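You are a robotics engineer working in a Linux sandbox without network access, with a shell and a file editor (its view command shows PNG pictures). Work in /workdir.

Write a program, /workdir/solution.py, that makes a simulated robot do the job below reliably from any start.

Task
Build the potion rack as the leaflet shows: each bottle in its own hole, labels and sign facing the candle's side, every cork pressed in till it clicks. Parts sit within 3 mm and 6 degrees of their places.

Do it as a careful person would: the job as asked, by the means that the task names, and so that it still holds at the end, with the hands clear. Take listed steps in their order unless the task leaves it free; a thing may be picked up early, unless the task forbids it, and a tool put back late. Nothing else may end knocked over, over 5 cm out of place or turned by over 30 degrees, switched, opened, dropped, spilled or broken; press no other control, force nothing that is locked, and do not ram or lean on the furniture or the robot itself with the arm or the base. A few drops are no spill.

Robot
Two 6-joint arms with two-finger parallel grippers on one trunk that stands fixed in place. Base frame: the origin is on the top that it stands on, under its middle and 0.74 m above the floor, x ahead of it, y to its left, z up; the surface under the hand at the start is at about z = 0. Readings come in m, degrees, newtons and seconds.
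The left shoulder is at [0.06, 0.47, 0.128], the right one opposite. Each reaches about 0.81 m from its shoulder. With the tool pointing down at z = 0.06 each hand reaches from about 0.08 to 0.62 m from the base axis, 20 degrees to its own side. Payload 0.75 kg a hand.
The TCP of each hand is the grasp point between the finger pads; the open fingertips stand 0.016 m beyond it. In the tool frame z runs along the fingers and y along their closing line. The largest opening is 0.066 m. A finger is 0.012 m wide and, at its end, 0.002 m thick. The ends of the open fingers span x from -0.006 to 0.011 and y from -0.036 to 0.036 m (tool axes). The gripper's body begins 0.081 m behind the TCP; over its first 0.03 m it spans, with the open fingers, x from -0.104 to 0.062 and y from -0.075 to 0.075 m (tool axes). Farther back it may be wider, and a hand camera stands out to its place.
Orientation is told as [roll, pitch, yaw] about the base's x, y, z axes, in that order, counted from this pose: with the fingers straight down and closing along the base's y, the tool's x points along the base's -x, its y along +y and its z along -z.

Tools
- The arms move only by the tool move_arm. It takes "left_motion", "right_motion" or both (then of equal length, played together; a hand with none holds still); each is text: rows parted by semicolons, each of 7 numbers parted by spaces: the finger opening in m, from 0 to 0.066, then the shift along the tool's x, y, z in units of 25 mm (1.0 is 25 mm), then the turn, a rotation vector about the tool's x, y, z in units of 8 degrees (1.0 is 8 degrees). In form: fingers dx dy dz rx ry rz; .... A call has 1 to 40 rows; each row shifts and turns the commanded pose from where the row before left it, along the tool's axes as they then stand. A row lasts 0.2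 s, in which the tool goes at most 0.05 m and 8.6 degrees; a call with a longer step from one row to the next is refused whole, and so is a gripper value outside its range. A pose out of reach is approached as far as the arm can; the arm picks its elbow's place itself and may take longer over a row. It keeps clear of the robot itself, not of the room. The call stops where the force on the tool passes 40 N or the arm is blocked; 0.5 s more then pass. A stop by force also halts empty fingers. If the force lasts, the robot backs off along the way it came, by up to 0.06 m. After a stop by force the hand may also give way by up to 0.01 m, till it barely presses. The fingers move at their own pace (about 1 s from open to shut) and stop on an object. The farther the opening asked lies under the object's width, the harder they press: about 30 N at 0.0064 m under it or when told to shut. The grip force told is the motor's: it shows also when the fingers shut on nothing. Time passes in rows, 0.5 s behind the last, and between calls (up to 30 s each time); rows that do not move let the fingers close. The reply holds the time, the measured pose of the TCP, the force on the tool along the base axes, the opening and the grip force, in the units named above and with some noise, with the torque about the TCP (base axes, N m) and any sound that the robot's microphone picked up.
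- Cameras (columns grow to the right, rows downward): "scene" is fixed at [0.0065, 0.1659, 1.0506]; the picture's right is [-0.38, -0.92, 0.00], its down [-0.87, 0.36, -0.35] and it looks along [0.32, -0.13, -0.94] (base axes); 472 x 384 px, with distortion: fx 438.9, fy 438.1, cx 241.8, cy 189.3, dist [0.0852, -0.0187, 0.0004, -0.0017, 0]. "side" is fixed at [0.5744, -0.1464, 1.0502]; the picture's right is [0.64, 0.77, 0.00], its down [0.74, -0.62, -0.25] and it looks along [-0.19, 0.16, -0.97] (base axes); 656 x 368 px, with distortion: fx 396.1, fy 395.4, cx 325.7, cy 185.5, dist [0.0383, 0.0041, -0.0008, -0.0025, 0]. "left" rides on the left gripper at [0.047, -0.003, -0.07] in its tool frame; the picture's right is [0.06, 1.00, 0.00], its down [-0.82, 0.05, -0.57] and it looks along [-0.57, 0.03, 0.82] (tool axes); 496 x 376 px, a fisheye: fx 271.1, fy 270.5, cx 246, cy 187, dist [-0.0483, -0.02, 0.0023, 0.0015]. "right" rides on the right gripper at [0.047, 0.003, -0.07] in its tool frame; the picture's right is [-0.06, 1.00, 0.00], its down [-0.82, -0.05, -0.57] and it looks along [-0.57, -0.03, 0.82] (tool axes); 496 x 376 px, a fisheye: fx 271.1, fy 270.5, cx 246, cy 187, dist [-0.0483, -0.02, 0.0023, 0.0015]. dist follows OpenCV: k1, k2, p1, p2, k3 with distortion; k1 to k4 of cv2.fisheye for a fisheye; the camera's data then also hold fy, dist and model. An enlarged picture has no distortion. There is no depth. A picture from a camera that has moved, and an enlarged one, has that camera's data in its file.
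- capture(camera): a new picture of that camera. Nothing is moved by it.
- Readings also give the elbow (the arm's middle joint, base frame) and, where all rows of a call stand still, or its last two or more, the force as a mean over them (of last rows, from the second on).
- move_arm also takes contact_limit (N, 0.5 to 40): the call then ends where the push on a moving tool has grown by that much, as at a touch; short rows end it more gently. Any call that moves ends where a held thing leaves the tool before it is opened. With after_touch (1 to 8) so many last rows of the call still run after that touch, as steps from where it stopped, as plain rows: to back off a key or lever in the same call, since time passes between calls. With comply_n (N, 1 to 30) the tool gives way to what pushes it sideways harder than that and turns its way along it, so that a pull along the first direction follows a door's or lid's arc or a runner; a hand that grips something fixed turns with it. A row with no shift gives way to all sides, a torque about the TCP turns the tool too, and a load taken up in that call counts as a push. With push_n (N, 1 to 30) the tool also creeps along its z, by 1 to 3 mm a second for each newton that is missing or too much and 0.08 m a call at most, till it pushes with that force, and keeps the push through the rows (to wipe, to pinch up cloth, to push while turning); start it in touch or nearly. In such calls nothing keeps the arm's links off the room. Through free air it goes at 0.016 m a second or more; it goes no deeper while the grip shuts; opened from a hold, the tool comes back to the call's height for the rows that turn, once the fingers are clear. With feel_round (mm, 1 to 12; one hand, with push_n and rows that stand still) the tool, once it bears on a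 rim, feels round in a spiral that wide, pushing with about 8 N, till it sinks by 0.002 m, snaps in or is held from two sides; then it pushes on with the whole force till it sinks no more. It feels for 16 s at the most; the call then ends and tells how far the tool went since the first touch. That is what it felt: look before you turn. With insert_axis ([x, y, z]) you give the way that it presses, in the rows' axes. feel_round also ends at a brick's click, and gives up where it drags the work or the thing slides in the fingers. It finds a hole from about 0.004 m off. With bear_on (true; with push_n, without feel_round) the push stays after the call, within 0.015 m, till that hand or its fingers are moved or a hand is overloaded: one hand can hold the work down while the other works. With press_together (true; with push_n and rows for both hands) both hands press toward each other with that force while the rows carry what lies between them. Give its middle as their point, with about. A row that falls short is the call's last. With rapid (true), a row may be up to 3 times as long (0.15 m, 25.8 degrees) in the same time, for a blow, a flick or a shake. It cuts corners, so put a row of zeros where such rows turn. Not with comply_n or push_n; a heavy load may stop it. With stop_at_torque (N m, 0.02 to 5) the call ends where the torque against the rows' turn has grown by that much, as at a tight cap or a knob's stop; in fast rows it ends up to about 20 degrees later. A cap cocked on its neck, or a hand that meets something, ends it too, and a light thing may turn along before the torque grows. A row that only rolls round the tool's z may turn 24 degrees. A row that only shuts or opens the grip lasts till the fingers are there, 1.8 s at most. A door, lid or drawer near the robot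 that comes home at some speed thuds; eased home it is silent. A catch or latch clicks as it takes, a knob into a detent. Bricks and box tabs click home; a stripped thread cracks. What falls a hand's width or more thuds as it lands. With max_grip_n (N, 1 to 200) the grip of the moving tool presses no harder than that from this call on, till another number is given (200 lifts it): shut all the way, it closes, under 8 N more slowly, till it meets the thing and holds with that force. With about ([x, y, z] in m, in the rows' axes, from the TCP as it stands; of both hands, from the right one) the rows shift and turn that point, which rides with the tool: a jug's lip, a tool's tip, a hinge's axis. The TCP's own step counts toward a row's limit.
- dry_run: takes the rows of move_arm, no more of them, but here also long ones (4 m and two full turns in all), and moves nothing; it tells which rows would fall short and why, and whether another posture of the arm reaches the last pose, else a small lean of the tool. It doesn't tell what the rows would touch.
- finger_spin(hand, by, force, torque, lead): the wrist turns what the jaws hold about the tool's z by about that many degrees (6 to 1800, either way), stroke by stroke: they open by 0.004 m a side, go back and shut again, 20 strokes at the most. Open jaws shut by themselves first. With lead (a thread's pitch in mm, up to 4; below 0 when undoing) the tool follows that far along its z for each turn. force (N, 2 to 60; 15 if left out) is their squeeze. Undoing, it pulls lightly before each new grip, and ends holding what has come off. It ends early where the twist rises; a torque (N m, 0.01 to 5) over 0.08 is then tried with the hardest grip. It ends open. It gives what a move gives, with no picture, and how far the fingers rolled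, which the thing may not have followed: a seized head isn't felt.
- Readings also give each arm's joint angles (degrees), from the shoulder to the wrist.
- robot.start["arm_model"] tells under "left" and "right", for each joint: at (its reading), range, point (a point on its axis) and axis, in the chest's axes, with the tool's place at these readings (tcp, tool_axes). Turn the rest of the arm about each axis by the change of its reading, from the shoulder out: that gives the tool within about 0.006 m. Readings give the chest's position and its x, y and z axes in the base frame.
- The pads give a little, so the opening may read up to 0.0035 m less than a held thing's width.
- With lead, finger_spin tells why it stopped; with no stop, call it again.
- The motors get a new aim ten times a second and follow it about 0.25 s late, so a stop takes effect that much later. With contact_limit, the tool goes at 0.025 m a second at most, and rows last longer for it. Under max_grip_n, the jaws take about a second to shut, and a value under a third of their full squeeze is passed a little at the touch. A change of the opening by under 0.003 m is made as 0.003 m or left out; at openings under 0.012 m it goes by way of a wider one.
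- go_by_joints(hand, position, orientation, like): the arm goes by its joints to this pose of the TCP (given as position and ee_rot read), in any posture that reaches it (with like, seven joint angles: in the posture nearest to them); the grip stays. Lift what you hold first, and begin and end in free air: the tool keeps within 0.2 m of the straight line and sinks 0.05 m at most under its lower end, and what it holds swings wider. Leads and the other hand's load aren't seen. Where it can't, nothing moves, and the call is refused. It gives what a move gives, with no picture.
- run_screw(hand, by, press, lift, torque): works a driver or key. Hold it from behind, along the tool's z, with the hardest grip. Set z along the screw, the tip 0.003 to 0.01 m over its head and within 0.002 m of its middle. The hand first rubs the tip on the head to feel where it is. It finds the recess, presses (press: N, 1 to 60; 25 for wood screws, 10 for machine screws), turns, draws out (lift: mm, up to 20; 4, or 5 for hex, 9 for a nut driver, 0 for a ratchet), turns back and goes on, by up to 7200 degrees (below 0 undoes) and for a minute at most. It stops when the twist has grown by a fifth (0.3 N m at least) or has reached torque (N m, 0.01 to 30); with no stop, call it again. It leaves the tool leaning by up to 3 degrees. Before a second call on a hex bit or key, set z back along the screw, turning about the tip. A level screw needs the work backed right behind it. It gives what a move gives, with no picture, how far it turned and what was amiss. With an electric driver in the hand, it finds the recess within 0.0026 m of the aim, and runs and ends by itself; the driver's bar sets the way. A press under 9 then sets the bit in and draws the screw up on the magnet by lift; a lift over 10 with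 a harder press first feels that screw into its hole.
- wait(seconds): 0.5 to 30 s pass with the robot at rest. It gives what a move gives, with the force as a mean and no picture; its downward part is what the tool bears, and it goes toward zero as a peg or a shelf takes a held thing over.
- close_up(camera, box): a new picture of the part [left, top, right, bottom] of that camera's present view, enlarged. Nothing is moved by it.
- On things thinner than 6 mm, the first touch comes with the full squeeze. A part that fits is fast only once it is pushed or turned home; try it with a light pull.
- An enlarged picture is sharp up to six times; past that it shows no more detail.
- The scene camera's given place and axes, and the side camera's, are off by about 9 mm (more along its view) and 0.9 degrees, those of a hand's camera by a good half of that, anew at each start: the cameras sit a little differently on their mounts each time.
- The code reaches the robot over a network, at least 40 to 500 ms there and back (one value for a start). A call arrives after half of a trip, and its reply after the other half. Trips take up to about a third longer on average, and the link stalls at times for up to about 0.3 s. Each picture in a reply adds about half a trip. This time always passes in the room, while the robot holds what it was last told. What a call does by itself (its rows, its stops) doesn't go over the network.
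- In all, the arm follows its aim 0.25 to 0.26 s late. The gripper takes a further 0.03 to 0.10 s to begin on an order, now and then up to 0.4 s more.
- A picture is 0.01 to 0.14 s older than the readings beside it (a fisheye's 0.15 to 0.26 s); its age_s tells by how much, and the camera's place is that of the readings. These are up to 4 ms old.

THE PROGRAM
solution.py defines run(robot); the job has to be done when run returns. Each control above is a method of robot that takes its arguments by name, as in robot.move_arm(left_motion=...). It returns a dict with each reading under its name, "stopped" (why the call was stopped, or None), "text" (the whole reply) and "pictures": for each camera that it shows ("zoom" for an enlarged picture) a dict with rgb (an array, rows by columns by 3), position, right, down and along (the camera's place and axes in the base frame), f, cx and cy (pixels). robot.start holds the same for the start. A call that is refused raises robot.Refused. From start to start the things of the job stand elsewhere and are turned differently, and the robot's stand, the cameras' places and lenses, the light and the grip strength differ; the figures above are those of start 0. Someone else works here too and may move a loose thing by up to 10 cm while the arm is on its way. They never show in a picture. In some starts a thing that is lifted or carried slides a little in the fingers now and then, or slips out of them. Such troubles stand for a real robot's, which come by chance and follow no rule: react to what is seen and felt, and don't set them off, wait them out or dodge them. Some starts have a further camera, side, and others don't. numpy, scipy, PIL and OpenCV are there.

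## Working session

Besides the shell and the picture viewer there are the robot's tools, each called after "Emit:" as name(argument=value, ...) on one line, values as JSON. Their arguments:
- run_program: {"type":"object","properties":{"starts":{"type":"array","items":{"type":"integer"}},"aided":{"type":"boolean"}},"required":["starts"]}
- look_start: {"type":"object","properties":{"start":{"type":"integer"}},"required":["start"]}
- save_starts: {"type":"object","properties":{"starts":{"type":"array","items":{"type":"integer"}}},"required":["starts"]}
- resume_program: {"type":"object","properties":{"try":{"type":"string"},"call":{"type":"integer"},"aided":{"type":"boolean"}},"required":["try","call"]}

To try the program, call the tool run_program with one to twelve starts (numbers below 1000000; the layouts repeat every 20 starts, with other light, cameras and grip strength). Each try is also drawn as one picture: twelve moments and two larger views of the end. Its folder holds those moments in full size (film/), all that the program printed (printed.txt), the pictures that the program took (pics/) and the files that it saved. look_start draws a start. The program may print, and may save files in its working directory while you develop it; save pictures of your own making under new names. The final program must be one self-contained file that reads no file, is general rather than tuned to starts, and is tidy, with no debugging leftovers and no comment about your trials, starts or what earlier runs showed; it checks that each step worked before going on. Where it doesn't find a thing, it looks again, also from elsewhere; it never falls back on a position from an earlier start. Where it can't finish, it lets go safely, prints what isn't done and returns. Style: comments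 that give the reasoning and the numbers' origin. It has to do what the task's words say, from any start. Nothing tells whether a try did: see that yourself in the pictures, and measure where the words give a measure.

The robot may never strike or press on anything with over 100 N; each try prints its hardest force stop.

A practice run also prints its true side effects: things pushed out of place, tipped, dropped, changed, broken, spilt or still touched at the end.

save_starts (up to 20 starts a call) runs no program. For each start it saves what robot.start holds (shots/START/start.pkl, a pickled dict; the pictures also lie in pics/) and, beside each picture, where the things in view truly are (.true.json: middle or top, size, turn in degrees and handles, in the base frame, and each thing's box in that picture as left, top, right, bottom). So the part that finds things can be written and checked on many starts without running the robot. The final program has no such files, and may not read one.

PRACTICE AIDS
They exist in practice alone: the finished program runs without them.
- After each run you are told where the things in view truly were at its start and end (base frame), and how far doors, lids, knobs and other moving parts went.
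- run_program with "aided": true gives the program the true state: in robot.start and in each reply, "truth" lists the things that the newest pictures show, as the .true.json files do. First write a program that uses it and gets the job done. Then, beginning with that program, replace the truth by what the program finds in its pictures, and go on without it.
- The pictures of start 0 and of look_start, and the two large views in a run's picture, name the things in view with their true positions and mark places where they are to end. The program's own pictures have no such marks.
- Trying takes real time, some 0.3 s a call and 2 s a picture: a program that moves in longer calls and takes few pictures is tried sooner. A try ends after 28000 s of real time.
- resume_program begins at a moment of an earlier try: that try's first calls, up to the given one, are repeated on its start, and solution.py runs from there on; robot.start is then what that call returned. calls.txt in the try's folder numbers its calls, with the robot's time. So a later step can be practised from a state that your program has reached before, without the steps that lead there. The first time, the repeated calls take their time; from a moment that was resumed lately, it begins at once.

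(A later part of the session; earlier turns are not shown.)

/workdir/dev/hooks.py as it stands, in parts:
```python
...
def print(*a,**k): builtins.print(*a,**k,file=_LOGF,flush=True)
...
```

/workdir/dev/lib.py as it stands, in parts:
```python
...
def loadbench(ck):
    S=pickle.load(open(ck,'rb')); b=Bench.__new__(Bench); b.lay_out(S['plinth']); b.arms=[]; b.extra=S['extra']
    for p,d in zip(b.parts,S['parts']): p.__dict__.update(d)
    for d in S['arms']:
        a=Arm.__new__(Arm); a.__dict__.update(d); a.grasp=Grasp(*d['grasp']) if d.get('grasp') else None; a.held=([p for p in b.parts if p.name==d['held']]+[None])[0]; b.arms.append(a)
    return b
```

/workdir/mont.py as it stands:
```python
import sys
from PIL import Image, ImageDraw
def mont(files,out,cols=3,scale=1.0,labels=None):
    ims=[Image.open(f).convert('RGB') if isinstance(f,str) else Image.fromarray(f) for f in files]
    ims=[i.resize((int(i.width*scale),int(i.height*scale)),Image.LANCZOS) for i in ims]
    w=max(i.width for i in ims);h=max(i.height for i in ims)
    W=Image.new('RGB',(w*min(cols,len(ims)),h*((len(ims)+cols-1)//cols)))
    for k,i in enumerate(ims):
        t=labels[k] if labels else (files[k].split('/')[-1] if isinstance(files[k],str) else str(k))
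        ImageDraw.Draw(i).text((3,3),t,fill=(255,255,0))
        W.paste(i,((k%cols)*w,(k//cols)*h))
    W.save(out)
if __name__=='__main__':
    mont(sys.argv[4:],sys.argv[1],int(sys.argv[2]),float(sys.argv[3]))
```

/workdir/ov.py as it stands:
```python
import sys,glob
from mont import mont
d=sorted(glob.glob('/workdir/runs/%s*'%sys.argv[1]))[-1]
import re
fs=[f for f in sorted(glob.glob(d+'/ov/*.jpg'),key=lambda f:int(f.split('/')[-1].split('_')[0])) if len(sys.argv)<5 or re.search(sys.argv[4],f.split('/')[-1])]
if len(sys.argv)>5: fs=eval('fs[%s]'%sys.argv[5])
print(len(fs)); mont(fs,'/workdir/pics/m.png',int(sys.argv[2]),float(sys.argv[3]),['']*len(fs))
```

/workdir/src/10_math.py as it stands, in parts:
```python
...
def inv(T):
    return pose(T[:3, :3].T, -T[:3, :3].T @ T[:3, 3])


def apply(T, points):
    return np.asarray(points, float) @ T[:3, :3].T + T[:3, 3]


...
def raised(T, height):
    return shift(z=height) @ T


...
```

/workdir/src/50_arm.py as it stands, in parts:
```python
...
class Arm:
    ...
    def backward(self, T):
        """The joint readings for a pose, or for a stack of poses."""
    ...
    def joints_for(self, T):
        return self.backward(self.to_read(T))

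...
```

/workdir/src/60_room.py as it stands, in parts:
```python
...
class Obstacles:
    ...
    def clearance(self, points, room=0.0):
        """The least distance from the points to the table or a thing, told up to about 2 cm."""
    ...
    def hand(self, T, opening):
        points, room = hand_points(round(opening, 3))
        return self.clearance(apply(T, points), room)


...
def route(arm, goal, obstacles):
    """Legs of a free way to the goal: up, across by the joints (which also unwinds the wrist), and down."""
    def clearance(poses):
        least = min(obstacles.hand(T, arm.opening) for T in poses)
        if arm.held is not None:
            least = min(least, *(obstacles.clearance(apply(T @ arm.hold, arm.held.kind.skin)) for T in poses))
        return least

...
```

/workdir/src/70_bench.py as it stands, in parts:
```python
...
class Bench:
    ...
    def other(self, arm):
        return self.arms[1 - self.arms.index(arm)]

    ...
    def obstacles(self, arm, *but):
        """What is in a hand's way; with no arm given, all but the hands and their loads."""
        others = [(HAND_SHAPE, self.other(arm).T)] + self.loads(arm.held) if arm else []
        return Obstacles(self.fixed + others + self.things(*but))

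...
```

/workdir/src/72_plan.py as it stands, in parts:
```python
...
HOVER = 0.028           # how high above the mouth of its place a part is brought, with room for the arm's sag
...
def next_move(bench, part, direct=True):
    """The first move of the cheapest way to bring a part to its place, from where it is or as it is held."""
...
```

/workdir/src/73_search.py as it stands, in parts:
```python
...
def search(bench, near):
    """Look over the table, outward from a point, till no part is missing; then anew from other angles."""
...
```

```bash
cd /workdir && for s in 3 10; do echo == $s; awk '/CHECKPOINT shelf/{f=1} f{print; n++} n>30{exit}' runs/055_start$s/log.txt | cut -c1-210; done
```

```text
== 3
CHECKPOINT shelf call 340
   [341] TRUTH holed shelf [345.0, -15.0, 41.0] -90.0 0
   pre green bottle 0.88 0.81 205 [ 0.22 -0.23 -0.15  0.47  0.44  0.17]
   strokes 0.39 0.025
   strokes 0.5 0.026
   pre green bottle 0.87 0.78 204 [-0.03  0.29 -0.4  -0.97 -0.36  0.33]
   strokes 0.34 0.355
   strokes 0.39 0.021
plan green bottle 7.25 [('left', [-90.0, 10.0], 2.0, 2.3, [355.0, 53.0, 21.0], 0)]
   pre green bottle 0.9 0.82 232 [-0.1  -0.1   0.33 -0.13  0.32 -0.28]
   at grasp [-0.13  0.03  0.2  -1.01  0.38 -2.26] 2 [-0.2  -0.2  -0.1   0.6  -0.3  -0.41]
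   hold green bottle 0.93 0.8 [-0.01 -0.26 -0.01 -0.42 -0.08 -0.43] 0.029
plan green bottle 5.33 [('left', [-90.0, 11.0], 0.0, 2.3, [355.0, 53.0, 21.0], 0)]
   [361] TRUTH rack end [347.0, -139.0, 70.0] -90.0 24
   [361] TRUTH holed shelf [347.0, -31.0, 43.0] -90.0 1
   [361] TRUTH potion rack plinth [335.0, -19.0, 15.0] -90.0 0
   [362] TRUTH cork stopper [421.0, 187.0, 18.0] -19.0 0
   [362] TRUTH potion project board [355.0, -19.0, 8.0] -90.0 0
   [364] TRUTH rack end [347.0, -145.0, 72.0] -90.0 29
   rack left 0.49 [ -0.1   -0.07  -0.27   0.4  -18.25   2.84]
   hold green bottle 0.26 0.32 [ 0.   -1.37  0.    3.74 -0.08 -6.63] 0.029
   host shelf 0.53 [-0.19  0.23 -0.02]
   [366] TRUTH rack end [349.0, -154.0, 69.0] -91.0 38
   [366] TRUTH holed shelf [348.0, -38.0, 43.0] -90.0 2
   [367] TRUTH rack end [350.0, -151.0, 77.0] -89.0 24
   [367] TRUTH resin candle [469.0, -189.0, 38.0] 45.0 0
   [367] TRUTH cork stopper [394.0, -291.0, 18.0] -171.0 0
   [368] TRUTH rack end [336.0, -81.0, 81.0] -86.0 17
   [368] TRUTH rack end [363.0, -272.0, 69.0] -86.0 23
   [368] TRUTH holed shelf [346.0, -170.0, 50.0] -85.0 6
   [368] TRUTH potion bottle [286.0, -338.0, 43.0] 133.0 31
== 10
CHECKPOINT shelf call 401
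plan green bottle 4.24 [('left', [-90.0, -10.0], 0.1, 1.1, [350.0, 3.0, 21.0], 0)]
   [402] TRUTH holed shelf [347.0, -64.0, 41.0] -90.0 0
   pre green bottle 0.88 0.78 210 [ 0.23 -0.03 -0.11 -0.38 -0.07 -0.44]
   at grasp [-0.15  0.01 -0.01 -0.09 -0.26  0.73] 0 [-0.15  0.01 -0.01 -0.09 -0.26  0.73]
   hold green bottle 0.84 0.77 [-0.09 -0.06  0.02  0.16 -0.01 -0.57] 0.029
plan green bottle 4.1 [('left', [-90.0, -10.0], 0.0, 1.1, [350.0, 3.0, 21.0], 0)]
   [412] TRUTH rack end [347.0, 10.0, 70.0] -90.0 23
   [412] TRUTH rack end [348.0, -182.0, 71.0] -90.0 21
   [412] TRUTH holed shelf [347.0, -74.0, 42.0] -90.0 1
   [413] TRUTH rack end [347.0, -183.0, 82.0] -90.0 11
   [413] TRUTH holed shelf [348.0, -80.0, 46.0] -90.0 3
   [415] TRUTH rack end [348.0, -242.0, 67.0] -89.0 18
   [415] TRUTH holed shelf [347.0, -136.0, 43.0] -89.0 4
   [416] TRUTH rack end [348.0, -249.0, 65.0] -89.0 23
   [416] TRUTH holed shelf [347.0, -140.0, 43.0] -89.0 4
   rack left 0.37 [-0.03  0.09  0.01  0.31 -0.74  0.13]
  FAIL green bottle 416 the rack is not to be seen
plan green bottle 4.1 [('left', [-90.0, -10.0], 0.0, 1.1, [350.0, 3.0, 21.0], 0)]
   rack left 0.32 [ 0.04 -0.   -0.18 -0.22 -0.86  0.36]
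  FAIL green bottle 423 the rack is not to be seen
plan green bottle 6.95 [('left', [-90.0, -10.0], 0.0, 0.1, [284.0, 145.0, 8.0], 0), ('left', [90.0, 10.0], 0.1, 0.8, [350.0, 3.0, 21.0], 0)]
   [426] TRUTH rack end [346.0, -43.0, 82.0] -90.0 1
   hold green bottle 0.42 0.4 [ -0.01  26.41   0.01  16.96   0.05 -15.13] 0.029
      lined 4      sink [ 0.7 -0.8  2.9] [ 0.2 -1.2  0.6] [ 0.1 -1.  -0.9] [-0.7  0.2 -4.7] [-1.9  2.1  1. ]
   [437] TRUTH potion bottle [280.0, 141.0, 23.0] 82.0 90
   pre green bottle 0.45 0.44 107 [-1.15 -0.01 -0.18  0.44  1.49 -1.87]
  FAIL green bottle 440 the green bottle is not where it was
tile left [279. 145.  26.] 58 621
   tone bottle [0.9 0.  0.  0.  0. ]
   tone bottle [0.92 0.   0.   0.   0.  ]
```

```bash
cd /workdir/dev && sed -i "s/b.arms=\[\]; b.extra=S\['extra'\]$/b.arms=[]; b.extra=S['extra']; b.rack=S['rack']/" lib.py && cat > r4.py <<'EOF'
from lib import *
b=loadbench('/workdir/runs/055_start10/ck_shelf.pkl'); p=b.parts[3]
m=next_move(b,p); arm=m.arm; T=raised(m.start.T@m.grasp.T,0.035)
arm.q=arm.joints_for(T); arm.held=p; arm.grasp=m.grasp; arm.hold=inv(m.grasp.T); arm.opening=0.029
o=b.other(arm); o.q=o.joints_for(o.home)
goal=raised(m.end.T,p.kind.entry+HOVER)@inv(arm.hold); ob=b.obstacles(arm)
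legs=route(arm,goal,ob)
for leg in legs:
    print('leg')
    for T in leg: print((T[:3,3]*1000).round(),round(ob.hand(T,arm.opening)*1000,1),round(ob.clearance(apply(T@arm.hold,p.kind.skin))*1000,1),arm.backward(T).round())
EOF
python3 r4.py; sed -n 400,416p ../runs/055_start10/calls.txt
```

```text
plan green bottle 4.24 [('left', [-90.0, -10.0], 0.1, 1.1, [350.0, 3.0, 21.0], 0)]
leg
[301. 200. 114.] 20.0 20.0 [-47.  80. 103.  -4.  57.  19.]
[301. 200. 132.] 20.0 20.0 [-47.  81. 101.  -3.  61.  19.]
[301. 200. 150.] 20.0 20.0 [-47.  82.  99.  -3.  64.  19.]
[301. 200. 168.] 20.0 20.0 [-47.  83.  96.  -3.  67.  18.]
[301. 200. 186.] 20.0 20.0 [-47.  84.  93.  -3.  71.  18.]
[301. 200. 204.] 20.0 20.0 [-47.  84.  90.  -3.  74.  18.]
[301. 200. 222.] 20.0 20.0 [-47.  85.  87.  -3.  78.  18.]
[301. 200. 240.] 20.0 20.0 [-47.  85.  84.  -3.  81.  18.]
leg
[305. 189. 243.] 20.0 20.0 [-47.  83.  81.  -3.  82.  19.]
[308. 178. 245.] 20.0 20.0 [-48.  81.  78.  -3.  83.  20.]
[312. 168. 247.] 20.0 20.0 [-48.  78.  75.  -4.  84.  21.]
[315. 157. 249.] 20.0 20.0 [-49.  76.  72.  -4.  85.  22.]
[318. 146. 250.] 20.0 20.0 [-50.  74.  70.  -4.  85.  23.]
[321. 135. 250.] 20.0 20.0 [-50.  72.  67.  -4.  86.  24.]
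[323. 124. 251.] 20.0 20.0 [-51.  70.  64.  -4.  87.  25.]
[325. 114. 251.] 20.0 20.0 [-51.  68.  61.  -4.  88.  26.]
[327. 103. 250.] 20.0 20.0 [-52.  66.  58.  -5.  89.  27.]
[328.  93. 250.] 20.0 20.0 [-53.  64.  55.  -5.  90.  29.]
[329.  82. 248.] 20.0 20.0 [-53.  62.  52.  -5.  91.  30.]
[330.  72. 247.] 20.0 20.0 [-54.  59.  49.  -5.  91.  31.]
[330.  62. 245.] 20.0 20.0 [-54.  57.  47.  -5.  92.  32.]
[330.  52. 243.] 20.0 20.0 [-55.  55.  44.  -6.  93.  33.]
[330.  43. 240.] 20.0 20.0 [-55.  53.  41.  -6.  94.  34.]
leg
[333.  37. 223.] 20.0 20.0 [-56.  52.  43.  -6.  91.  34.]
[336.  31. 207.] 20.0 18.7 [-56.  51.  44.  -6.  89.  34.]
[339.  26. 190.] 20.0 3.3 [-56.  50.  45.  -6.  86.  35.]
[342.  20. 174.] 20.0 -0.2 [-56.  49.  46.  -6.  84.  35.]
[344.  14. 157.] 8.6 -1.3 [-56.  47.  47.  -6.  82.  35.]
[347.   9. 141.] 9.0 4.4 [-56.  45.  47.  -6.  80.  35.]
[350.   3. 124.] 9.5 10.1 [-56.  44.  47.  -6.  78.  35.]
400 575.0 s wait
401 575.0 s close_up
402 582.7 s move_arm
403 587.0 s move_arm
404 588.0 s wait
405 588.1 s close_up
406 589.4 s move_arm
407 591.2 s move_arm
408 592.9 s move_arm
409 594.7 s move_arm
410 595.7 s wait
411 595.8 s close_up
412 604.5 s move_arm
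413 605.6 s wait
414 605.7 s close_up
415 606.8 s wait
416 606.9 s close_up
```

```bash
cd /workdir && cat > dev/st.py <<'EOF'
import re,sys,glob
# tries per part: lined count / wriggles / fails
for d in sorted(glob.glob('/workdir/runs/%s_*'%sys.argv[1]),key=lambda d:int(d.split('start')[-1])):
    t=open(d+'/log.txt').read(); out=[]
    for m in re.finditer(r'(.*?)CHECKPOINT (\S+) call (\d+)',t,re.S):
        s,n=m.group(1),m.group(2)
        if n in('calibrated','found'): out.append(m.group(3)); continue
        k=len(re.findall(r'\n   in \[',s)); l=s.count('lined')-s.count('\npress ')-len(re.findall(r'\nplan [^\n]*\), \(',s))//2
        out.append('%s:%d%s%s'%(n[:2],l,'w%d'%s.count('wriggle') if 'wriggle' in s else '','F%d'%s.count('FAIL') if 'FAIL' in s else ''))
    v=re.search(r'VERDICT (\S+)',t)
    print(d.split('start')[-1],' '.join(out),v and v.group(1), 'STOPS%d'%t.count(' STOP ') if ' STOP ' in t else '')
EOF
python3 dev/st.py 055; for d in runs/055_*; do awk '/^plan shelf/{f=1} f{print} /CHECKPOINT shelf/{exit}' $d/log.txt | grep -E "host|lined" | head -3 | cut -c1-150 | tr '\n' ' ' | sed 's/  */ /g'; echo; done
```

```text
0 105 200 ri:1 le:1 sh:1 gr:1 pu:1 re:1 bl:1 co:1 co:1 co:1 co:1 si:1w1 ca:3 ok 
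1 105 160 ri:1 le:1 sh:1 gr:9w40 pu:1 re:1 bl:1 co:1 co:13w39F2 co:1w4 co:1w3 si:1 ca:9w6F2 BAD STOPS18
2 103 170 ri:1 le:1 sh:3 gr:2F1 pu:1 re:1 bl:1 co:1 co:1 co:1 co:1 si:4F4 ca:1 BAD 
3 102 194 ri:1 le:1w1 sh:1 BAD 
4 105 178 ri:1 le:1 sh:1 gr:1 pu:1 re:1 bl:1 co:1 co:1 co:1 co:2 si:1 ca:1 ok 
5 105 171 ri:4 le:1 sh:2 gr:1 pu:-1F4 re:1 bl:1 co:1 co:1w3 co:2 co:1w4F1 si:1 ca:1 ok 
6 102 162 ri:1 le:1 sh:2 gr:1 pu:1F2 re:1 bl:1 co:1 co:2 co:1 co:1 si:1 ca:1 BAD 
8 105 149 ri:1 le:1 sh:2 gr:20w60F2 pu:1 re:2 BAD STOPS1
9 106 165 ri:1 le:1 sh:7F1 gr:1 pu:1 re:1 bl:1 co:1F1 BAD STOPS4
10 105 147 ri:2 le:1 sh:6w6F1 BAD 
 host right end 0.83 [ 0.17 0.5 -0.01] host left end 0.9 [ 0.04 -0.11 0. ] lined 0 sink [ 0.2 -0.2 0.8] [ 0.1 -0.3 -0.3] [-0.5 -0.5 -1.6] [-0.4 -0.2 -3.1] [-0.7 -0.8 -9.1] [-4.4 -8.3 -2.4] 
 host right end 0.82 [ 0.03 0.43 -0.01] host left end 0.83 [ 0.14 -0.28 -0.01] lined 3 sink [-0. -0.1 2. ] [-0.8 0.4 2.2] [-1.6 -0.6 -0.6] [-2.1 -1.4 -9.4] [ -6.3 -10.1 -2.8] 
 host right end 0.77 [ 0.14 0.32 -0.01] host left end 0.85 [ 0.17 -0.38 -0.01] lined 0 sink [0.1 0. 3.4] [-0.4 -0. 0.1] [-0.4 -0.1 -0.1] [-0.4 0.1 -3.9] [-0.3 0.1 -6.8] [ 0.5 -0.7 3.3] 
 host right end 0.85 [-0.11 0.33 -0.01] host left end 0.88 [-0.21 -0.32 -0.01] lined 1 sink [-0.2 -0.3 3. ] [0.9 0.8 3.1] [1.4 0.5 1. ] [ 1.6 1.2 -0.3] [ 1.6 1.2 -0.3] [ 1.8 1.5 -0.4] [ 1.9 1.7 -0.1] [-1.9 -2.9 10 
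 host right end 0.74 [-0.04 0. -0.01] host left end 0.79 [0.01 0.06 0.02] lined 10 sink [0.3 0.1 2.4] [ 0.5 -0.4 -1.8] [ 0.9 0. -5. ] [0.1 0.9 2.7] 
 host right end 0.81 [0.02 0.35 0. ] host left end 0.86 [ 0.1 -0.44 0. ] lined 5 sink [-0. 0.2 1.4] [-0.3 -0.3 -2.2] [-0.9 -1.1 -6.8] [-1.4 -0.9 0.1] 
 host right end 0.71 [-0.02 -0.01 0. ] host left end 0.78 [ 0. 0.12 -0.01] lined 2 sink [0.2 0.1 2.5] [0.5 0.5 2.7] [ 1. 0.7 -0. ] [ 1.4 1.3 -0. ] [ 1.7 1.7 -0.1] [ 1.7 2.6 -0.1] [-1.2 -0.6 11.4] 
 host right end 0.81 [ 0.14 0.42 -0. ] host left end 0.83 [ 0.03 -0.08 -0.01] lined 5 sink [ 0.1 -0.3 3.1] [-0.2 0.7 3.2] [-0.3 1. 0.6] [-0.2 1. 0. ] [-0.2 1.4 0. ] [-0.3 1.8 -0.2] [-4.7 -9.6 4.6] 
 host right end 0.83 [-0.06 0.2 -0.01] host left end 0.86 [ 0.26 -0.33 -0.01] lined 3 sink [ 0.2 -0.4 2.6] [-0.4 0.1 2.1] [-0.3 -0.3 0.6] [-0.6 0.2 0.3] [-0.5 0.2 0.2] [-0.8 0.4 0.1] [-2.8 -5.8 6.7] 
 host right end 0.81 [-0.15 0.1 -0.04] host left end 0.81 [-0.21 -0.32 -0.03] lined 3 sink [ 0.1 -0.6 3.4] [ 0. -0.2 2.9] [ 0.1 -0.1 1.6] [-0.5 -1.1 -0.5] [-0.7 -0.6 -4.9] [-3.7 -6.2 -0.1] 
```

```bash
cd /workdir && cat > dev/seg.sh <<'EOF'
#!/bin/bash
# seg.sh run_start from_checkpoint nlines [skip]
awk -v c="CHECKPOINT $2" -v N=$3 -v S=${4:-0} 'index($0,c)==1{f=1} f{n++; if(n>S)print} n>N+S{exit}' /workdir/runs/$1/log.txt | sed 's/  */ /g' | cut -c1-200
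EOF
chmod +x dev/seg.sh; dev/seg.sh 055_start1 shelf 34; echo; dev/seg.sh 055_start8 shelf 48 | grep -v -E "strokes|wriggle"
```

```text
CHECKPOINT shelf call 315
 [316] TRUTH holed shelf [348.0, -14.0, 41.0] -90.0 0
 pre green bottle 0.88 0.77 211 [-0.09 0.01 -0.65 -0.75 -0.83 -0.05]
 strokes 0.66 0.015
 pre green bottle 0.87 0.77 209 [ 0.03 0.01 -0. 0.06 -0.05 0.16]
 strokes 0.66 0.014
 pre green bottle 0.85 0.76 206 [-0.04 -0.01 -0.06 0.03 0.11 -0.28]
 strokes 0.66 0.016
 pre green bottle 0.87 0.76 209 [ 0.03 -0. 0.04 0.01 -0.1 0.58]
 strokes 0.66 0.015
 pre green bottle 0.83 0.75 200 [-0.01 -0. -0.02 -0.04 0.28 -0.06]
 strokes 0.65 0.015
plan green bottle 7.59 [('left', [90.0, 20.0], 0.9, 0.4, [237.0, 225.0, 8.0], 0), ('left', [90.0, 0.0], 0.0, 0.3, [349.0, 54.0, 21.0], 0)]
 pre green bottle 0.95 0.87 248 [-0.05 -0.06 0.35 -0.32 1.11 -0.43]
 at grasp [-0.15 -0.01 0.02 -0.41 -0.28 -0.2 ] 0 [-0.15 -0.01 0.02 -0.41 -0.28 -0.2 ]
 hold green bottle 0.82 0.76 [-0.02 -0.1 0.01 0.25 -0.03 -0.34] 0.029
plan green bottle 6.67 [('left', [90.0, 20.0], 0.0, 0.4, [237.0, 225.0, 8.0], 0), ('left', [90.0, 0.0], 0.0, 0.3, [349.0, 54.0, 21.0], 0)]
 hold green bottle 0.81 0.73 [-0.02 0.03 0. -0. -0.04 0.04] 0.029
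 lined 3 sink [ 0.5 -0.3 1.8] [-1. 1.2 -0.6] [-0.9 0.9 -0.6] [-3.3 5.8 13.4]
 pre green bottle 0.88 0.85 230 [-0.22 -0.36 0.08 -0.86 0.59 -1.18]
 [354] TRUTH potion bottle [235.0, 225.0, 41.0] 90.0 0
 pre green bottle 0.86 0.76 214 [ 0.28 0.16 -0.3 0.23 0.21 0.61]
 strokes 0.22 0.015
 strokes 0.28 0.316
plan green bottle 3.32 [('left', [90.0, 0.0], 0.0, 0.3, [349.0, 54.0, 21.0], 0)]
 pre green bottle 0.86 0.78 204 [-0.01 -0.2 0.34 0.22 -0.65 0.16]
 at grasp [ 0.03 -0.01 -0.43 0.77 0.27 -0.03] 0 [ 0.03 -0.01 -0.43 0.77 0.27 -0.03]
 hold green bottle 0.83 0.75 [-0.05 0.32 0. 0.12 0.03 2.37] 0.029
plan green bottle 3.33 [('left', [90.0, -0.0], 0.0, 0.3, [349.0, 54.0, 21.0], 0)]
 rack left 0.93 [-0.08 -0.16 0.06 0.2 0.72 0.3 ]
 hold green bottle 0.79 0.7 [ -0.02 -28.31 0.01 -23.18 -0.12 -9.14] 0.029
 host shelf 0.78 [0.14 0.02 0.06]
 lined 16 sink [-0.5 -0. 0.6] [-0.6 0.6 -0.9] [-1.3 0.8 -2.1] [-1.4 0.7 -2.2] [-1.4 0.5 -2.3] [-3.4 3.6 6.7]
 wriggle
 sink [-1. -0. -2.3] [-0.6 -0.7 -2.3] [ 0.4 1.1 10.7]

CHECKPOINT shelf call 316
 [317] TRUTH holed shelf [347.0, -15.0, 41.0] -90.0 0
 pre green bottle 0.94 0.82 192 [ 2.64 0.05 -0.55 -0.49 -0.26 -1.53]
plan green bottle 13.27 [('left', [90.0, -105.0], 0.3, 0.2, [335.0, 217.0, 23.0], 90), ('left', [-0.0, -45.0], 1.8, 1.8, [358.0, 241.0, 8.0], 0), ('left', [90.0, 0.0], 0.0, 0.3, [348.0, 55.0, 21.0], 0
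 pre green bottle 0.88 0.79 179 [-0.37 0.24 0.2 -1.66 0.19 -1.41]
 at grasp [-0.21 -0.25 -0.26 -0.05 -0.93 0.01] 0 [-0.21 -0.25 -0.26 -0.05 -0.93 0.01]
 hold green bottle 0.9 0.82 [-0.13 -0.38 -0.22 1.03 -0.28 -1.6 ] 0.0289
plan green bottle 13.0 [('left', [90.0, -105.0], 0.0, 0.2, [335.0, 217.0, 23.0], 90), ('left', [-0.0, -45.0], 1.8, 1.8, [358.0, 241.0, 8.0], 0), ('left', [90.0, 0.0], 0.0, 0.3, [348.0, 55.0, 21.0], 0)
 hold green bottle 0.94 0.85 [-0.11 0.06 -0.34 0.02 -0.42 0.04] 0.0289
 [335] TRUTH potion bottle [356.0, 239.0, 26.0] 117.0 90
 lined 1 sink [ 0.8 -0.8 3.4] [-0.4 0.2 0.4] [-0.5 0.3 0.3] [-0.4 0.2 0.2] [ 0.1 0.8 12.7]
 pre green bottle 0.9 0.81 180 [ 0.2 -0.01 -0.08 -0.23 0.31 -0.21]
plan green bottle 9.81 [('left', [-90.0, 45.0], 1.8, 1.8, [358.0, 241.0, 8.0], 0), ('left', [90.0, 0.0], 0.0, 0.3, [348.0, 55.0, 21.0], 0)]
 pre green bottle 0.88 0.8 216 [-0.27 0.17 -0.14 -1.94 -1.39 0.67]
 at grasp [ 0.13 -0.02 -0.21 -0.04 0.05 -0.98] 0 [ 0.13 -0.02 -0.21 -0.04 0.05 -0.98]
 hold green bottle 0.83 0.76 [-0.1 -0.03 -0.04 -0.07 -0.08 -0.27] 0.0289
plan green bottle 8.05 [('left', [-90.0, 45.0], 0.0, 1.8, [358.0, 241.0, 8.0], 0), ('left', [90.0, 0.0], 0.0, 0.3, [348.0, 55.0, 21.0], 0)]
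 hold green bottle 0.86 0.78 [-0.12 0.03 -0.07 -0. -0.07 0.15] 0.0289
 lined 2 sink [ 0.5 -0.8 2.8] [-0.9 0.7 0.2] [-0.3 0.3 0.1] [ 0.3 0.1 -0. ] [-1.5 2. 11.7]
 pre green bottle 0.81 0.73 198 [ 0.05 0.23 -0.86 -0.22 -0.02 -0.28]
plan green bottle 3.29 [('left', [90.0, 0.0], 0.0, 0.3, [348.0, 55.0, 21.0], 0)]
 [366] TRUTH potion bottle [356.0, 240.0, 41.0] -180.0 0
 pre green bottle 0.89 0.78 219 [ 0.06 0.01 0.22 1.01 0.61 -0.14]
 at grasp [-0.33 0.1 -0.02 -0.78 -0.23 -0.28] 0 [-0.33 0.1 -0.02 -0.78 -0.23 -0.28]
 hold green bottle 0.82 0.74 [-0.01 -0.33 -0.02 -0.49 -0.03 -0.34] 0.0289
plan green bottle 3.26 [('left', [90.0, 1.0], 0.0, 0.3, [348.0, 55.0, 21.0], 0)]
 rack left 0.94 [ 0.01 -0.05 -0.22 -0.03 0.76 0.53]
 hold green bottle 0.82 0.68 [ 0.02 -25.54 0.05 -20.35 0.04 -7.31] 0.0289
 host shelf 0.81 [-0.04 -0.36 0. ]
 lined 4 sink [ 0.2 -0.1 3.2] [ 0.3 0.6 -0.6] [-0.6 1.7 -2.2] [-0.5 1.6 -2.4] [-2.2 2.9 5.6]
 sink [ 0.4 0.2 -2.7] [ 0.9 0.1 -2.7] [-0.7 1.6 11. ]
 sink [ 1.4 -0. -2.8] [-0.6 1.8 11.6]
 sink [ 1.4 -0. -2.8] [ 1.7 0.2 11.9]
 sink [ 1.2 1.3 -2.8] [-2.9 3.6 5.8]
 [394] TRUTH rack end [347.0, -118.0, 74.0] -90.0 6
 sink [ 0.6 -1.3 -2.8] [ 1.3 -1.8 -2.7] [ 1.4 1.1 15. ]
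 lined 23 sink [ 1.4 -0.3 2.7] [ 1.2 -0. -0. ] [ 1.5 -0.2 -1.4] [ 1.1 -0.9 -2.2] [ 1.3 -0.9 -2.4] [-3.5 6.4 5.8]
 sink [ 1.5 -2.5 -1.7] [ 1.8 -3.1 -2. ] [-3. 3.3 9.2]
 sink [ 1.7 -3.3 -1.9] [-1.4 2.7 11. ]
```

```bash
cd /workdir && grep -n -B3 -A2 "inspect bottle red" runs/055_start6/log.txt | sed 's/  */ /g'| cut -c1-160; dev/seg.sh 055_start6 purple_bottle 22; echo; dev/seg.sh 055_start6 green_bottle 22;
```

```text
33- tone cork [0.3 0. ]
34- tone cork [0.43 0. ]
35- tone bottle [0. 0. 0.81 0. 0. ]
36: inspect bottle red 0.83 1.0 [496.8 229.9 41.3] 0
37- strokes 0.35 0.028
38- strokes 0.3 0.199
CHECKPOINT purple_bottle call 559
plan red bottle 4.97 [('left', [-90.0, -20.0], 0.4, 1.6, [346.0, -40.0, 21.0], 0)]
 [560] TRUTH potion bottle [346.0, 7.0, 54.0] -90.0 0
 pre red bottle 0.88 0.81 207 [ 0.12 0.04 0.06 -0.52 0.08 0.36]
 at grasp [-0.17 -0.12 -0.45 0.27 -3.22 0.85] 3 [-0.19 0.22 -0.05 0.12 0.32 -1.16]
 hold red bottle 0.78 0.74 [-0.18 0.03 0.06 0.33 0.13 -0.24] 0.029
plan red bottle 4.58 [('left', [-90.0, -20.0], 0.0, 1.6, [346.0, -40.0, 21.0], 0)]
 rack left 0.8 [ 0.1 -0.07 0.15 -1.07 -1.06 0.11]
 hold red bottle 0.8 0.72 [-0.22 -0.08 0.1 -0.18 0.68 -0.58] 0.029
 host shelf 0.87 [-0.03 -0.02 0.07]
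 lined 5 sink [0.2 0. 0.8] [-0.6 0.8 -4. ] [-0.2 0.8 -6.4] [ 0.7 -2.2 2.2]
 hold red bottle 0.78 0.72 [-0.02 -0.44 -0.02 -0.54 -0.06 0.93] 0.029
 in [-0.25 0.55 -0.09 -0.86 0.16 -7.54]
 down [-0.01 0.38 -0.23 -0.93 -0.06 -0.31] [ 1.8 -1.4 6.2]
 down 0 [-0.01 0.38 -0.23 -0.93 -0.06 -0.31] [ 1.8 -1.4 6.2]
 rack left 0.82 [ 0.26 0.1 -0.05 -1.54 -0.61 0.33]
 CHECK red bottle 0.78 0.73 [-0.28 -0.29 -0.43] [-0.6 0.6 0. ]
CHECKPOINT red_bottle call 594
 [595] TRUTH potion bottle [345.0, -38.0, 54.0] 180.0 0
 pre blue bottle 0.88 0.81 208 [ 0.03 -0.52 -0.33 0.06 1.42 -0.67]
 strokes 0.58 0.024
 strokes 0.29 0.289
plan blue bottle 3.05 [('right', [-90.0, 0.0], 0.0, 0.0, [346.0, -86.0, 21.0], 0)]

CHECKPOINT green_bottle call 449
 [450] TRUTH potion bottle [347.0, 54.0, 54.0] -89.0 0
 pre purple bottle 0.86 0.78 202 [ 0.13 0.03 0.36 -0.65 0.23 0.15]
 strokes 0.55 0.014
 strokes 0.35 0.018
 pre purple bottle 0.86 0.81 203 [ 0.03 0.07 -0.91 0.49 -0.5 0.05]
 strokes 0.61 0.017
 strokes 0.24 0.018
plan purple bottle 8.71 [('right', [90.0, 20.0], 1.4, 0.5, [235.0, -16.0, 8.0], 0), ('left', [90.0, 10.0], 0.1, 0.7, [347.0, 6.0, 21.0], 0)]
 pre purple bottle 0.92 0.86 240 [ 0.22 0.19 0.25 -0.75 0.78 -0.19]
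 at grasp [ 0.01 0.73 0.21 -3.36 1.51 -5.06] 9 [ 0.08 -0.01 0.02 -0.55 -0.37 -1.03]
 hold purple bottle 0.89 0.83 [ 0.14 0.12 -0.02 0.07 -0.12 -0.53] 0.029
plan purple bottle 7.3 [('right', [90.0, 20.0], 0.0, 0.5, [235.0, -16.0, 8.0], 0), ('left', [90.0, 10.0], 0.1, 0.7, [347.0, 6.0, 21.0], 0)]
 hold purple bottle 0.88 0.83 [ 0.12 -0.42 -0. -0.47 -0.08 -0.17] 0.029
 lined 6 sink [-0.2 -0.1 0.9] [0.6 1. 1.8] [-0.1 0.3 -0. ] [-0.1 0.4 -0.1] [-0.2 0.6 -0.2] [-0.2 0.8 -0.3] [ 0.2 -2.2 9.4]
 pre purple bottle 0.88 0.85 228 [-0.34 -0.05 -0.1 -0.16 0.44 -0.61]
plan purple bottle 4.99 [('left', [90.0, 10.0], 1.3, 0.7, [347.0, 6.0, 21.0], 0)]
 [494] TRUTH potion bottle [235.0, -14.0, 41.0] 165.0 0
 pre purple bottle 0.94 0.84 243 [ 0.32 -0.07 -0.06 0.14 0.43 0.2 ]
 at grasp [ 0.12 0.27 -0.67 0.36 0.28 -3.19] 5 [ 0.16 0.05 -0.78 -0.44 0.28 -4.8 ]
 missed 0.046
 FAIL purple bottle 506 the fingers missed the purple bottle
plan purple bottle 5.02 [('left', [90.0, 10.0], 1.4, 0.7, [347.0, 6.0, 21.0], 0)]
```

```bash
cd /workdir && dev/seg.sh 055_start2 cork_of_the_blue 34; echo; dev/seg.sh 055_start9 blue_bottle 22 |  grep -v -E "strokes|wriggle"; echo;  dev/seg.sh 055_start9 cork_of_the_green 30 |  grep -v -E "strokes|wriggle"
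```

```text
CHECKPOINT cork_of_the_blue_bottle call 814
plan sign 3.6 [('right', [-90.0, 10.0], 0.3, 0.2, [301.0, -66.0, 113.0], 0)]
 [815] TRUTH cork stopper [295.0, -136.0, 89.0] -91.0 0
 pre sign 0.98 0.96 161 [-0.45 -0.78 -0.07 0.37 0.59 0.25]
 at grasp [-0.42 0.26 -0.07 -1.93 -2.56 -4.69] 10 [ 0.18 -0.25 0.07 1. -0.2 0.2 ]
 hold sign 0.48 0.48 [-0.01 -0.27 0.01 -0.47 -0.01 -0.12] 0.0029
plan sign 3.27 [('right', [-90.0, 10.0], 0.0, 0.3, [301.0, -66.0, 113.0], 0)]
 rack right 0.68 [ 0.1 -0.09 -0.1 -1.39 -1.9 0.09]
 rack left 0.71 [ 0.1 -0.12 -0.11 -1.64 -1.61 0.83]
 hold sign 0.84 0.82 [-0.04 0.81 -0.03 0.32 0.04 -0.01] 0.0029
 host right end 0.97 [ 0.31 -3.05 -0.01]
 host left end 0.94 [ 0.17 -4.12 -0.14]
 lined 3 sink [ 0.1 -0.2 3.6] [ 0.3 -0.5 -0.2] [ 0.4 -0.6 -3.3] [ 0.7 -0.6 -6.4] [-0.5 -0.5 1. ]
 hold sign 0.83 0.81 [-0.1 -0.02 -0.02 0.38 0.21 -0.65] 0.0029
 in [-0.84 0.48 -0.02 0.83 -1.01 -7.08]
 down [-0.27 0. 0.06 -0.61 -0.63 0.94] [5.3 5.9 2.9]
 down 7 [ 0.13 -0.21 0.11 0.34 0.18 1.51] [2. 4.1 2.4]
 rack right 0.67 [ 0.12 0.25 -0.01 -1.66 -1.86 -0.19]
 CHECK sign 0.99 0.95 [ 0.06 -0.44 0.01] [-0.1 -3.1 0.5]
 FAIL sign 895 the sign does not sit in its place
plan sign 3.39 [('right', [-90.0, 10.0], 0.1, 0.2, [301.0, -66.0, 113.0], 0)]
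 pre sign 0.99 0.96 159 [-0.52 -0.17 -0.14 -0.77 -0.96 0.36]
 at grasp [-0.36 0.13 0.01 -0.57 -0.81 -1.93] 7 [-0.06 0.12 0.2 -0.35 -0.32 -0.79]
 hold sign 0.46 0.41 [-0.01 -0.32 0.01 -0.24 -0.02 -0.14] 0.0029
plan sign 3.27 [('right', [-90.0, 10.0], 0.0, 0.3, [301.0, -66.0, 113.0], 0)]
 rack right 0.75 [ 0.07 -0.17 -0.16 -1.09 -1.86 -0.36]
 rack left 0.78 [ 0.13 -0.18 -0.13 -1.28 -1.3 0.54]
 hold sign 0.82 0.81 [-0.05 0.85 0.1 -1.38 -0.14 1.1 ] 0.0029
 host right end 0.95 [ 0.33 -3.1 0.06]
 host left end 0.96 [ 0.27 -3.62 -0.14]
 lined 3 sink [-0. -0.1 3. ] [ 0.2 0.1 -0.6] [ 0.2 0. -4.3] [ 0. -0.1 -8.1] [-0.5 -0.7 1.1]
 hold sign 0.86 0.83 [ 0.01 0.04 0.1 0.23 -0.06 -0.77] 0.0029
 in [-0.64 0.8 -0.25 0.65 -0.86 -8.51]
 down [-0.05 0.01 -0.1 0.01 -0.07 0.02] [5. 6.8 1.9]
 down 0 [-0.05 0.01 -0.1 0.01 -0.07 0.02] [5. 6.8 1.9]

CHECKPOINT blue_bottle call 665
plan cork of the green bottle 3.49 [('left', [-0.0, 10.0], 0.1, 0.4, [302.0, 7.0, 79.0], 0)]
 [666] TRUTH potion bottle [298.0, -135.0, 54.0] -90.0 0
 [667] TRUTH cork stopper [501.0, 358.0, 10.0] -14.0 0
 pre cork of the green bottle 0.04 0.12 5 [ 0.08 -0.18 0.11 -0.42 -0.63 -0.03]
 FAIL cork of the green bottle 669 the cork of the green bottle is not where it was
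tile left [497. 300. 26.] 51 613
 tone cork [1. 0.]
 tone cork [1. 0.]
 inspect cork tan 0.87 1.01 [501.5 362.3 9.9] 0
plan cork of the green bottle 3.51 [('left', [-0.0, 10.0], 0.1, 0.4, [302.0, 7.0, 79.0], 0)]
 pre cork of the green bottle 0.99 0.94 137 [-0.16 0.38 0.08 -0.39 0.32 -0.09]
 at grasp [ 0.03 0.4 -0.02 -2.23 0.38 -2.16] 7 [ 0.04 -0.01 -0.04 -0.72 0.12 -0.38]
 hold cork of the green bottle 1.0 0.99 [ 0.05 3.45 0. 0.37 -0.02 0.93] 0.0175
plan cork of the green bottle 3.51 [('left', [-0.0, 7.0], 0.0, 0.5, [302.0, 7.0, 79.0], 0)]
 rack left 0.84 [ 0.09 0.1 0.01 -0.33 -0.73 0.18]
 hold cork of the green bottle 1.0 0.98 [ 0.01 -2.52 -0. 0.01 -0.34 -1.21] 0.0175
 host green bottle 0.77 [ 0.38 -0.1 -0.05]
 lined 3 sink [-0. -0.2 2.5] [-0.5 0.3 0.7] [-0.5 0.5 -3.9] [-0.4 0.6 -6.8] [-2.2 2.1 2.9]
 hold cork of the green bottle 1.0 0.98 [ 0. 0.16 -0. -0.05 -0.04 0.4 ] 0.0175
 in [ 0.35 0.2 0.01 -0.63 0.46 -7.33]
 down [ 0.07 0.01 0.08 -0.23 0.04 0.67] [ 3.7 -7.9 2.9]
 down 0 [ 0.07 0.01 0.08 -0.23 0.04 0.67] [ 3.7 -7.9 2.9]

CHECKPOINT cork_of_the_green_bottle call 736
plan cork of the purple bottle 4.48 [('left', [-0.0, -20.0], 0.4, 1.1, [303.0, -39.0, 79.0], 0)]
 [737] TRUTH cork stopper [297.0, 3.0, 89.0] -117.0 0
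 pre cork of the purple bottle 0.97 0.85 180 [-0.63 -0.29 0.39 -1.21 0.28 0.31]
 at grasp [ 0.06 0.22 -0.05 -2.47 -0.38 0.68] 2 [ 0.15 0.2 -0.11 -0.09 0.34 -0.62]
 hold cork of the purple bottle 0.71 0.7 [-0.03 -0.4 0.01 -2.2 0.03 1.45] 0.0175
plan cork of the purple bottle 4.08 [('left', [-0.0, -19.0], 0.0, 1.1, [303.0, -39.0, 79.0], 0)]
 rack left 0.83 [-0.01 -0.2 0.19 -0.14 -0.47 0.94]
 hold cork of the purple bottle 0.62 0.57 [ 0.03 -0.58 -0.01 -0.43 -0.08 -0.35] 0.0175
 host purple bottle 0.82 [ 0.14 -0.64 -0.19]
 lined 3 sink [0. 0.2 0.7] [-0.4 0. -1.6] [-0.4 -0.2 -1.7] [-0.3 -0.4 -1.7] [-0.2 0.6 9.2]
 sink [ 0. -0.4 -1.7] [-3.5 6.1 6.6]
 sink [ 0.1 -0.8 -1.8] [-0. -0.8 -1.8] [-2.5 6.3 8.3]
 sink [ 0.1 -1. -2. ] [-0.4 4.9 10.7]
 sink [ 0.5 -0.5 -3.5] [-1.6 6.2 7.8]
 sink [ 0.9 -2. -3.8] [ 1. -2.2 -3.8] [ 0.6 -0.7 12.2]
 lined 11 sink [ 0.2 -0.5 2.7] [ 0.2 -1.4 2.3] [ 0.3 -1. -0.4] [-0. -0.9 -3.1] [-0. -1. -3.5] [-0. -1. -3.5] [-0.8 2. 7.3]
 sink [ 0.2 -1.7 -3.6] [ 0.3 -2. -3.7] [-3.1 6.9 7.7]
 sink [ 0.9 -3.2 -3.4] [ 0.9 -3.2 -3.5] [-0.4 3.1 10.9]
 sink [ 0.9 -2.9 -3.7] [ 0. 0.7 12.3]
 sink [ 1.2 -1.7 -8.5] [-2. 4.3 4.4]
 hold cork of the purple bottle 0.78 0.7 [ 0.02 31.58 -0.01 7.59 -0.03 -10.27] 0.0173
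```

```bash
cd /workdir && python3 ov.py 055_start9 4 0.55 '^7[3-9]._(pre|hold|host)' ':4'; cp pics/m.png pics/m1.png; ls runs/055_start6/ov | grep -E "red|inspect_bottle" | tr '\n' ' '; python3 ov.py 055_start6 4 0.55 'inspect_bottle|pre_red' ':8'; python3 -c "
import cv2,numpy as np
a,b=cv2.imread('pics/m1.png'),cv2.imread('pics/m.png'); w=max(a.shape[1],b.shape[1]); p=lambda x:np.pad(x,((0,0),(0,w-x.shape[1]),(0,0))); cv2.imwrite('pics/m.png',np.vstack([p(a),p(b)]))"; dev/seg.sh 055_start1 cork_of_the_green 16
```

```text
4
110_inspect_bottle.jpg 117_inspect_bottle.jpg 137_inspect_bottle.jpg 147_inspect_bottle.jpg 563_pre_red_bottle.jpg 572_hold_red_bottle.jpg 577_hold_red_bottle.jpg 587_hold_red_bottle.jpg 594_check_red_bottle.jpg 781_pre_cork_of_the_red_bottle.jpg 789_hold_cork_of_the_red_bottle.jpg 794_hold_cork_of_the_red_bottle.jpg 794_host_red_bottle.jpg 803_hold_cork_of_the_red_bottle.jpg 810_check_cork_of_the_red_bottle.jpg 815_check_cork_of_the_red_bottle.jpg 5
CHECKPOINT cork_of_the_green_bottle call 858
plan cork of the purple bottle 4.48 [('right', [-0.0, -20.0], 0.4, 1.0, [348.0, 8.0, 79.0], 0)]
 [859] TRUTH cork stopper [348.0, 53.0, 89.0] 168.0 0
 pre cork of the purple bottle 0.91 0.82 167 [ 0.06 -0.42 -0.2 0.2 0.48 -0.1 ]
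 at grasp [ 0.05 0.12 -0.23 0.85 -0.6 1.93] 1 [-0.12 0.22 0.04 0.33 -1.08 -0.87]
 hold cork of the purple bottle 0.65 0.66 [-0.04 -1.75 0.01 -2.31 -0.02 2.54] 0.0175
plan cork of the purple bottle 3.95 [('right', [-0.0, -18.0], 0.0, 1.0, [348.0, 8.0, 79.0], 0)]
 rack right 0.75 [-0.09 -0.16 -0.06 1.03 -0.83 0.45]
 hold cork of the purple bottle 0.54 0.48 [-0.02 -1.5 0. 0.42 0.12 -0.22] 0.0175
 host purple bottle 0.74 [-0.25 -0.1 0.13]
 lined 11 sink [ 0.3 -0. 1.6] [-1. 0. 1.2] [-1.8 0.1 -1. ] [-1.6 0.5 -1.9] [-1.4 0.7 -2. ] [-1.2 1. -2. ] [-2.1 -2.4 8.4]
 wriggle
 sink [-0.4 2.1 -1.9] [-0.5 2.1 -1.9] [-2.5 -4.7 8.2]
 wriggle
 sink [-0. 2.3 -2.1] [-0.8 -1.4 11.7]
 wriggle
 sink [-0.1 2.7 -2.2] [ 1.2 1.7 13.5]
```

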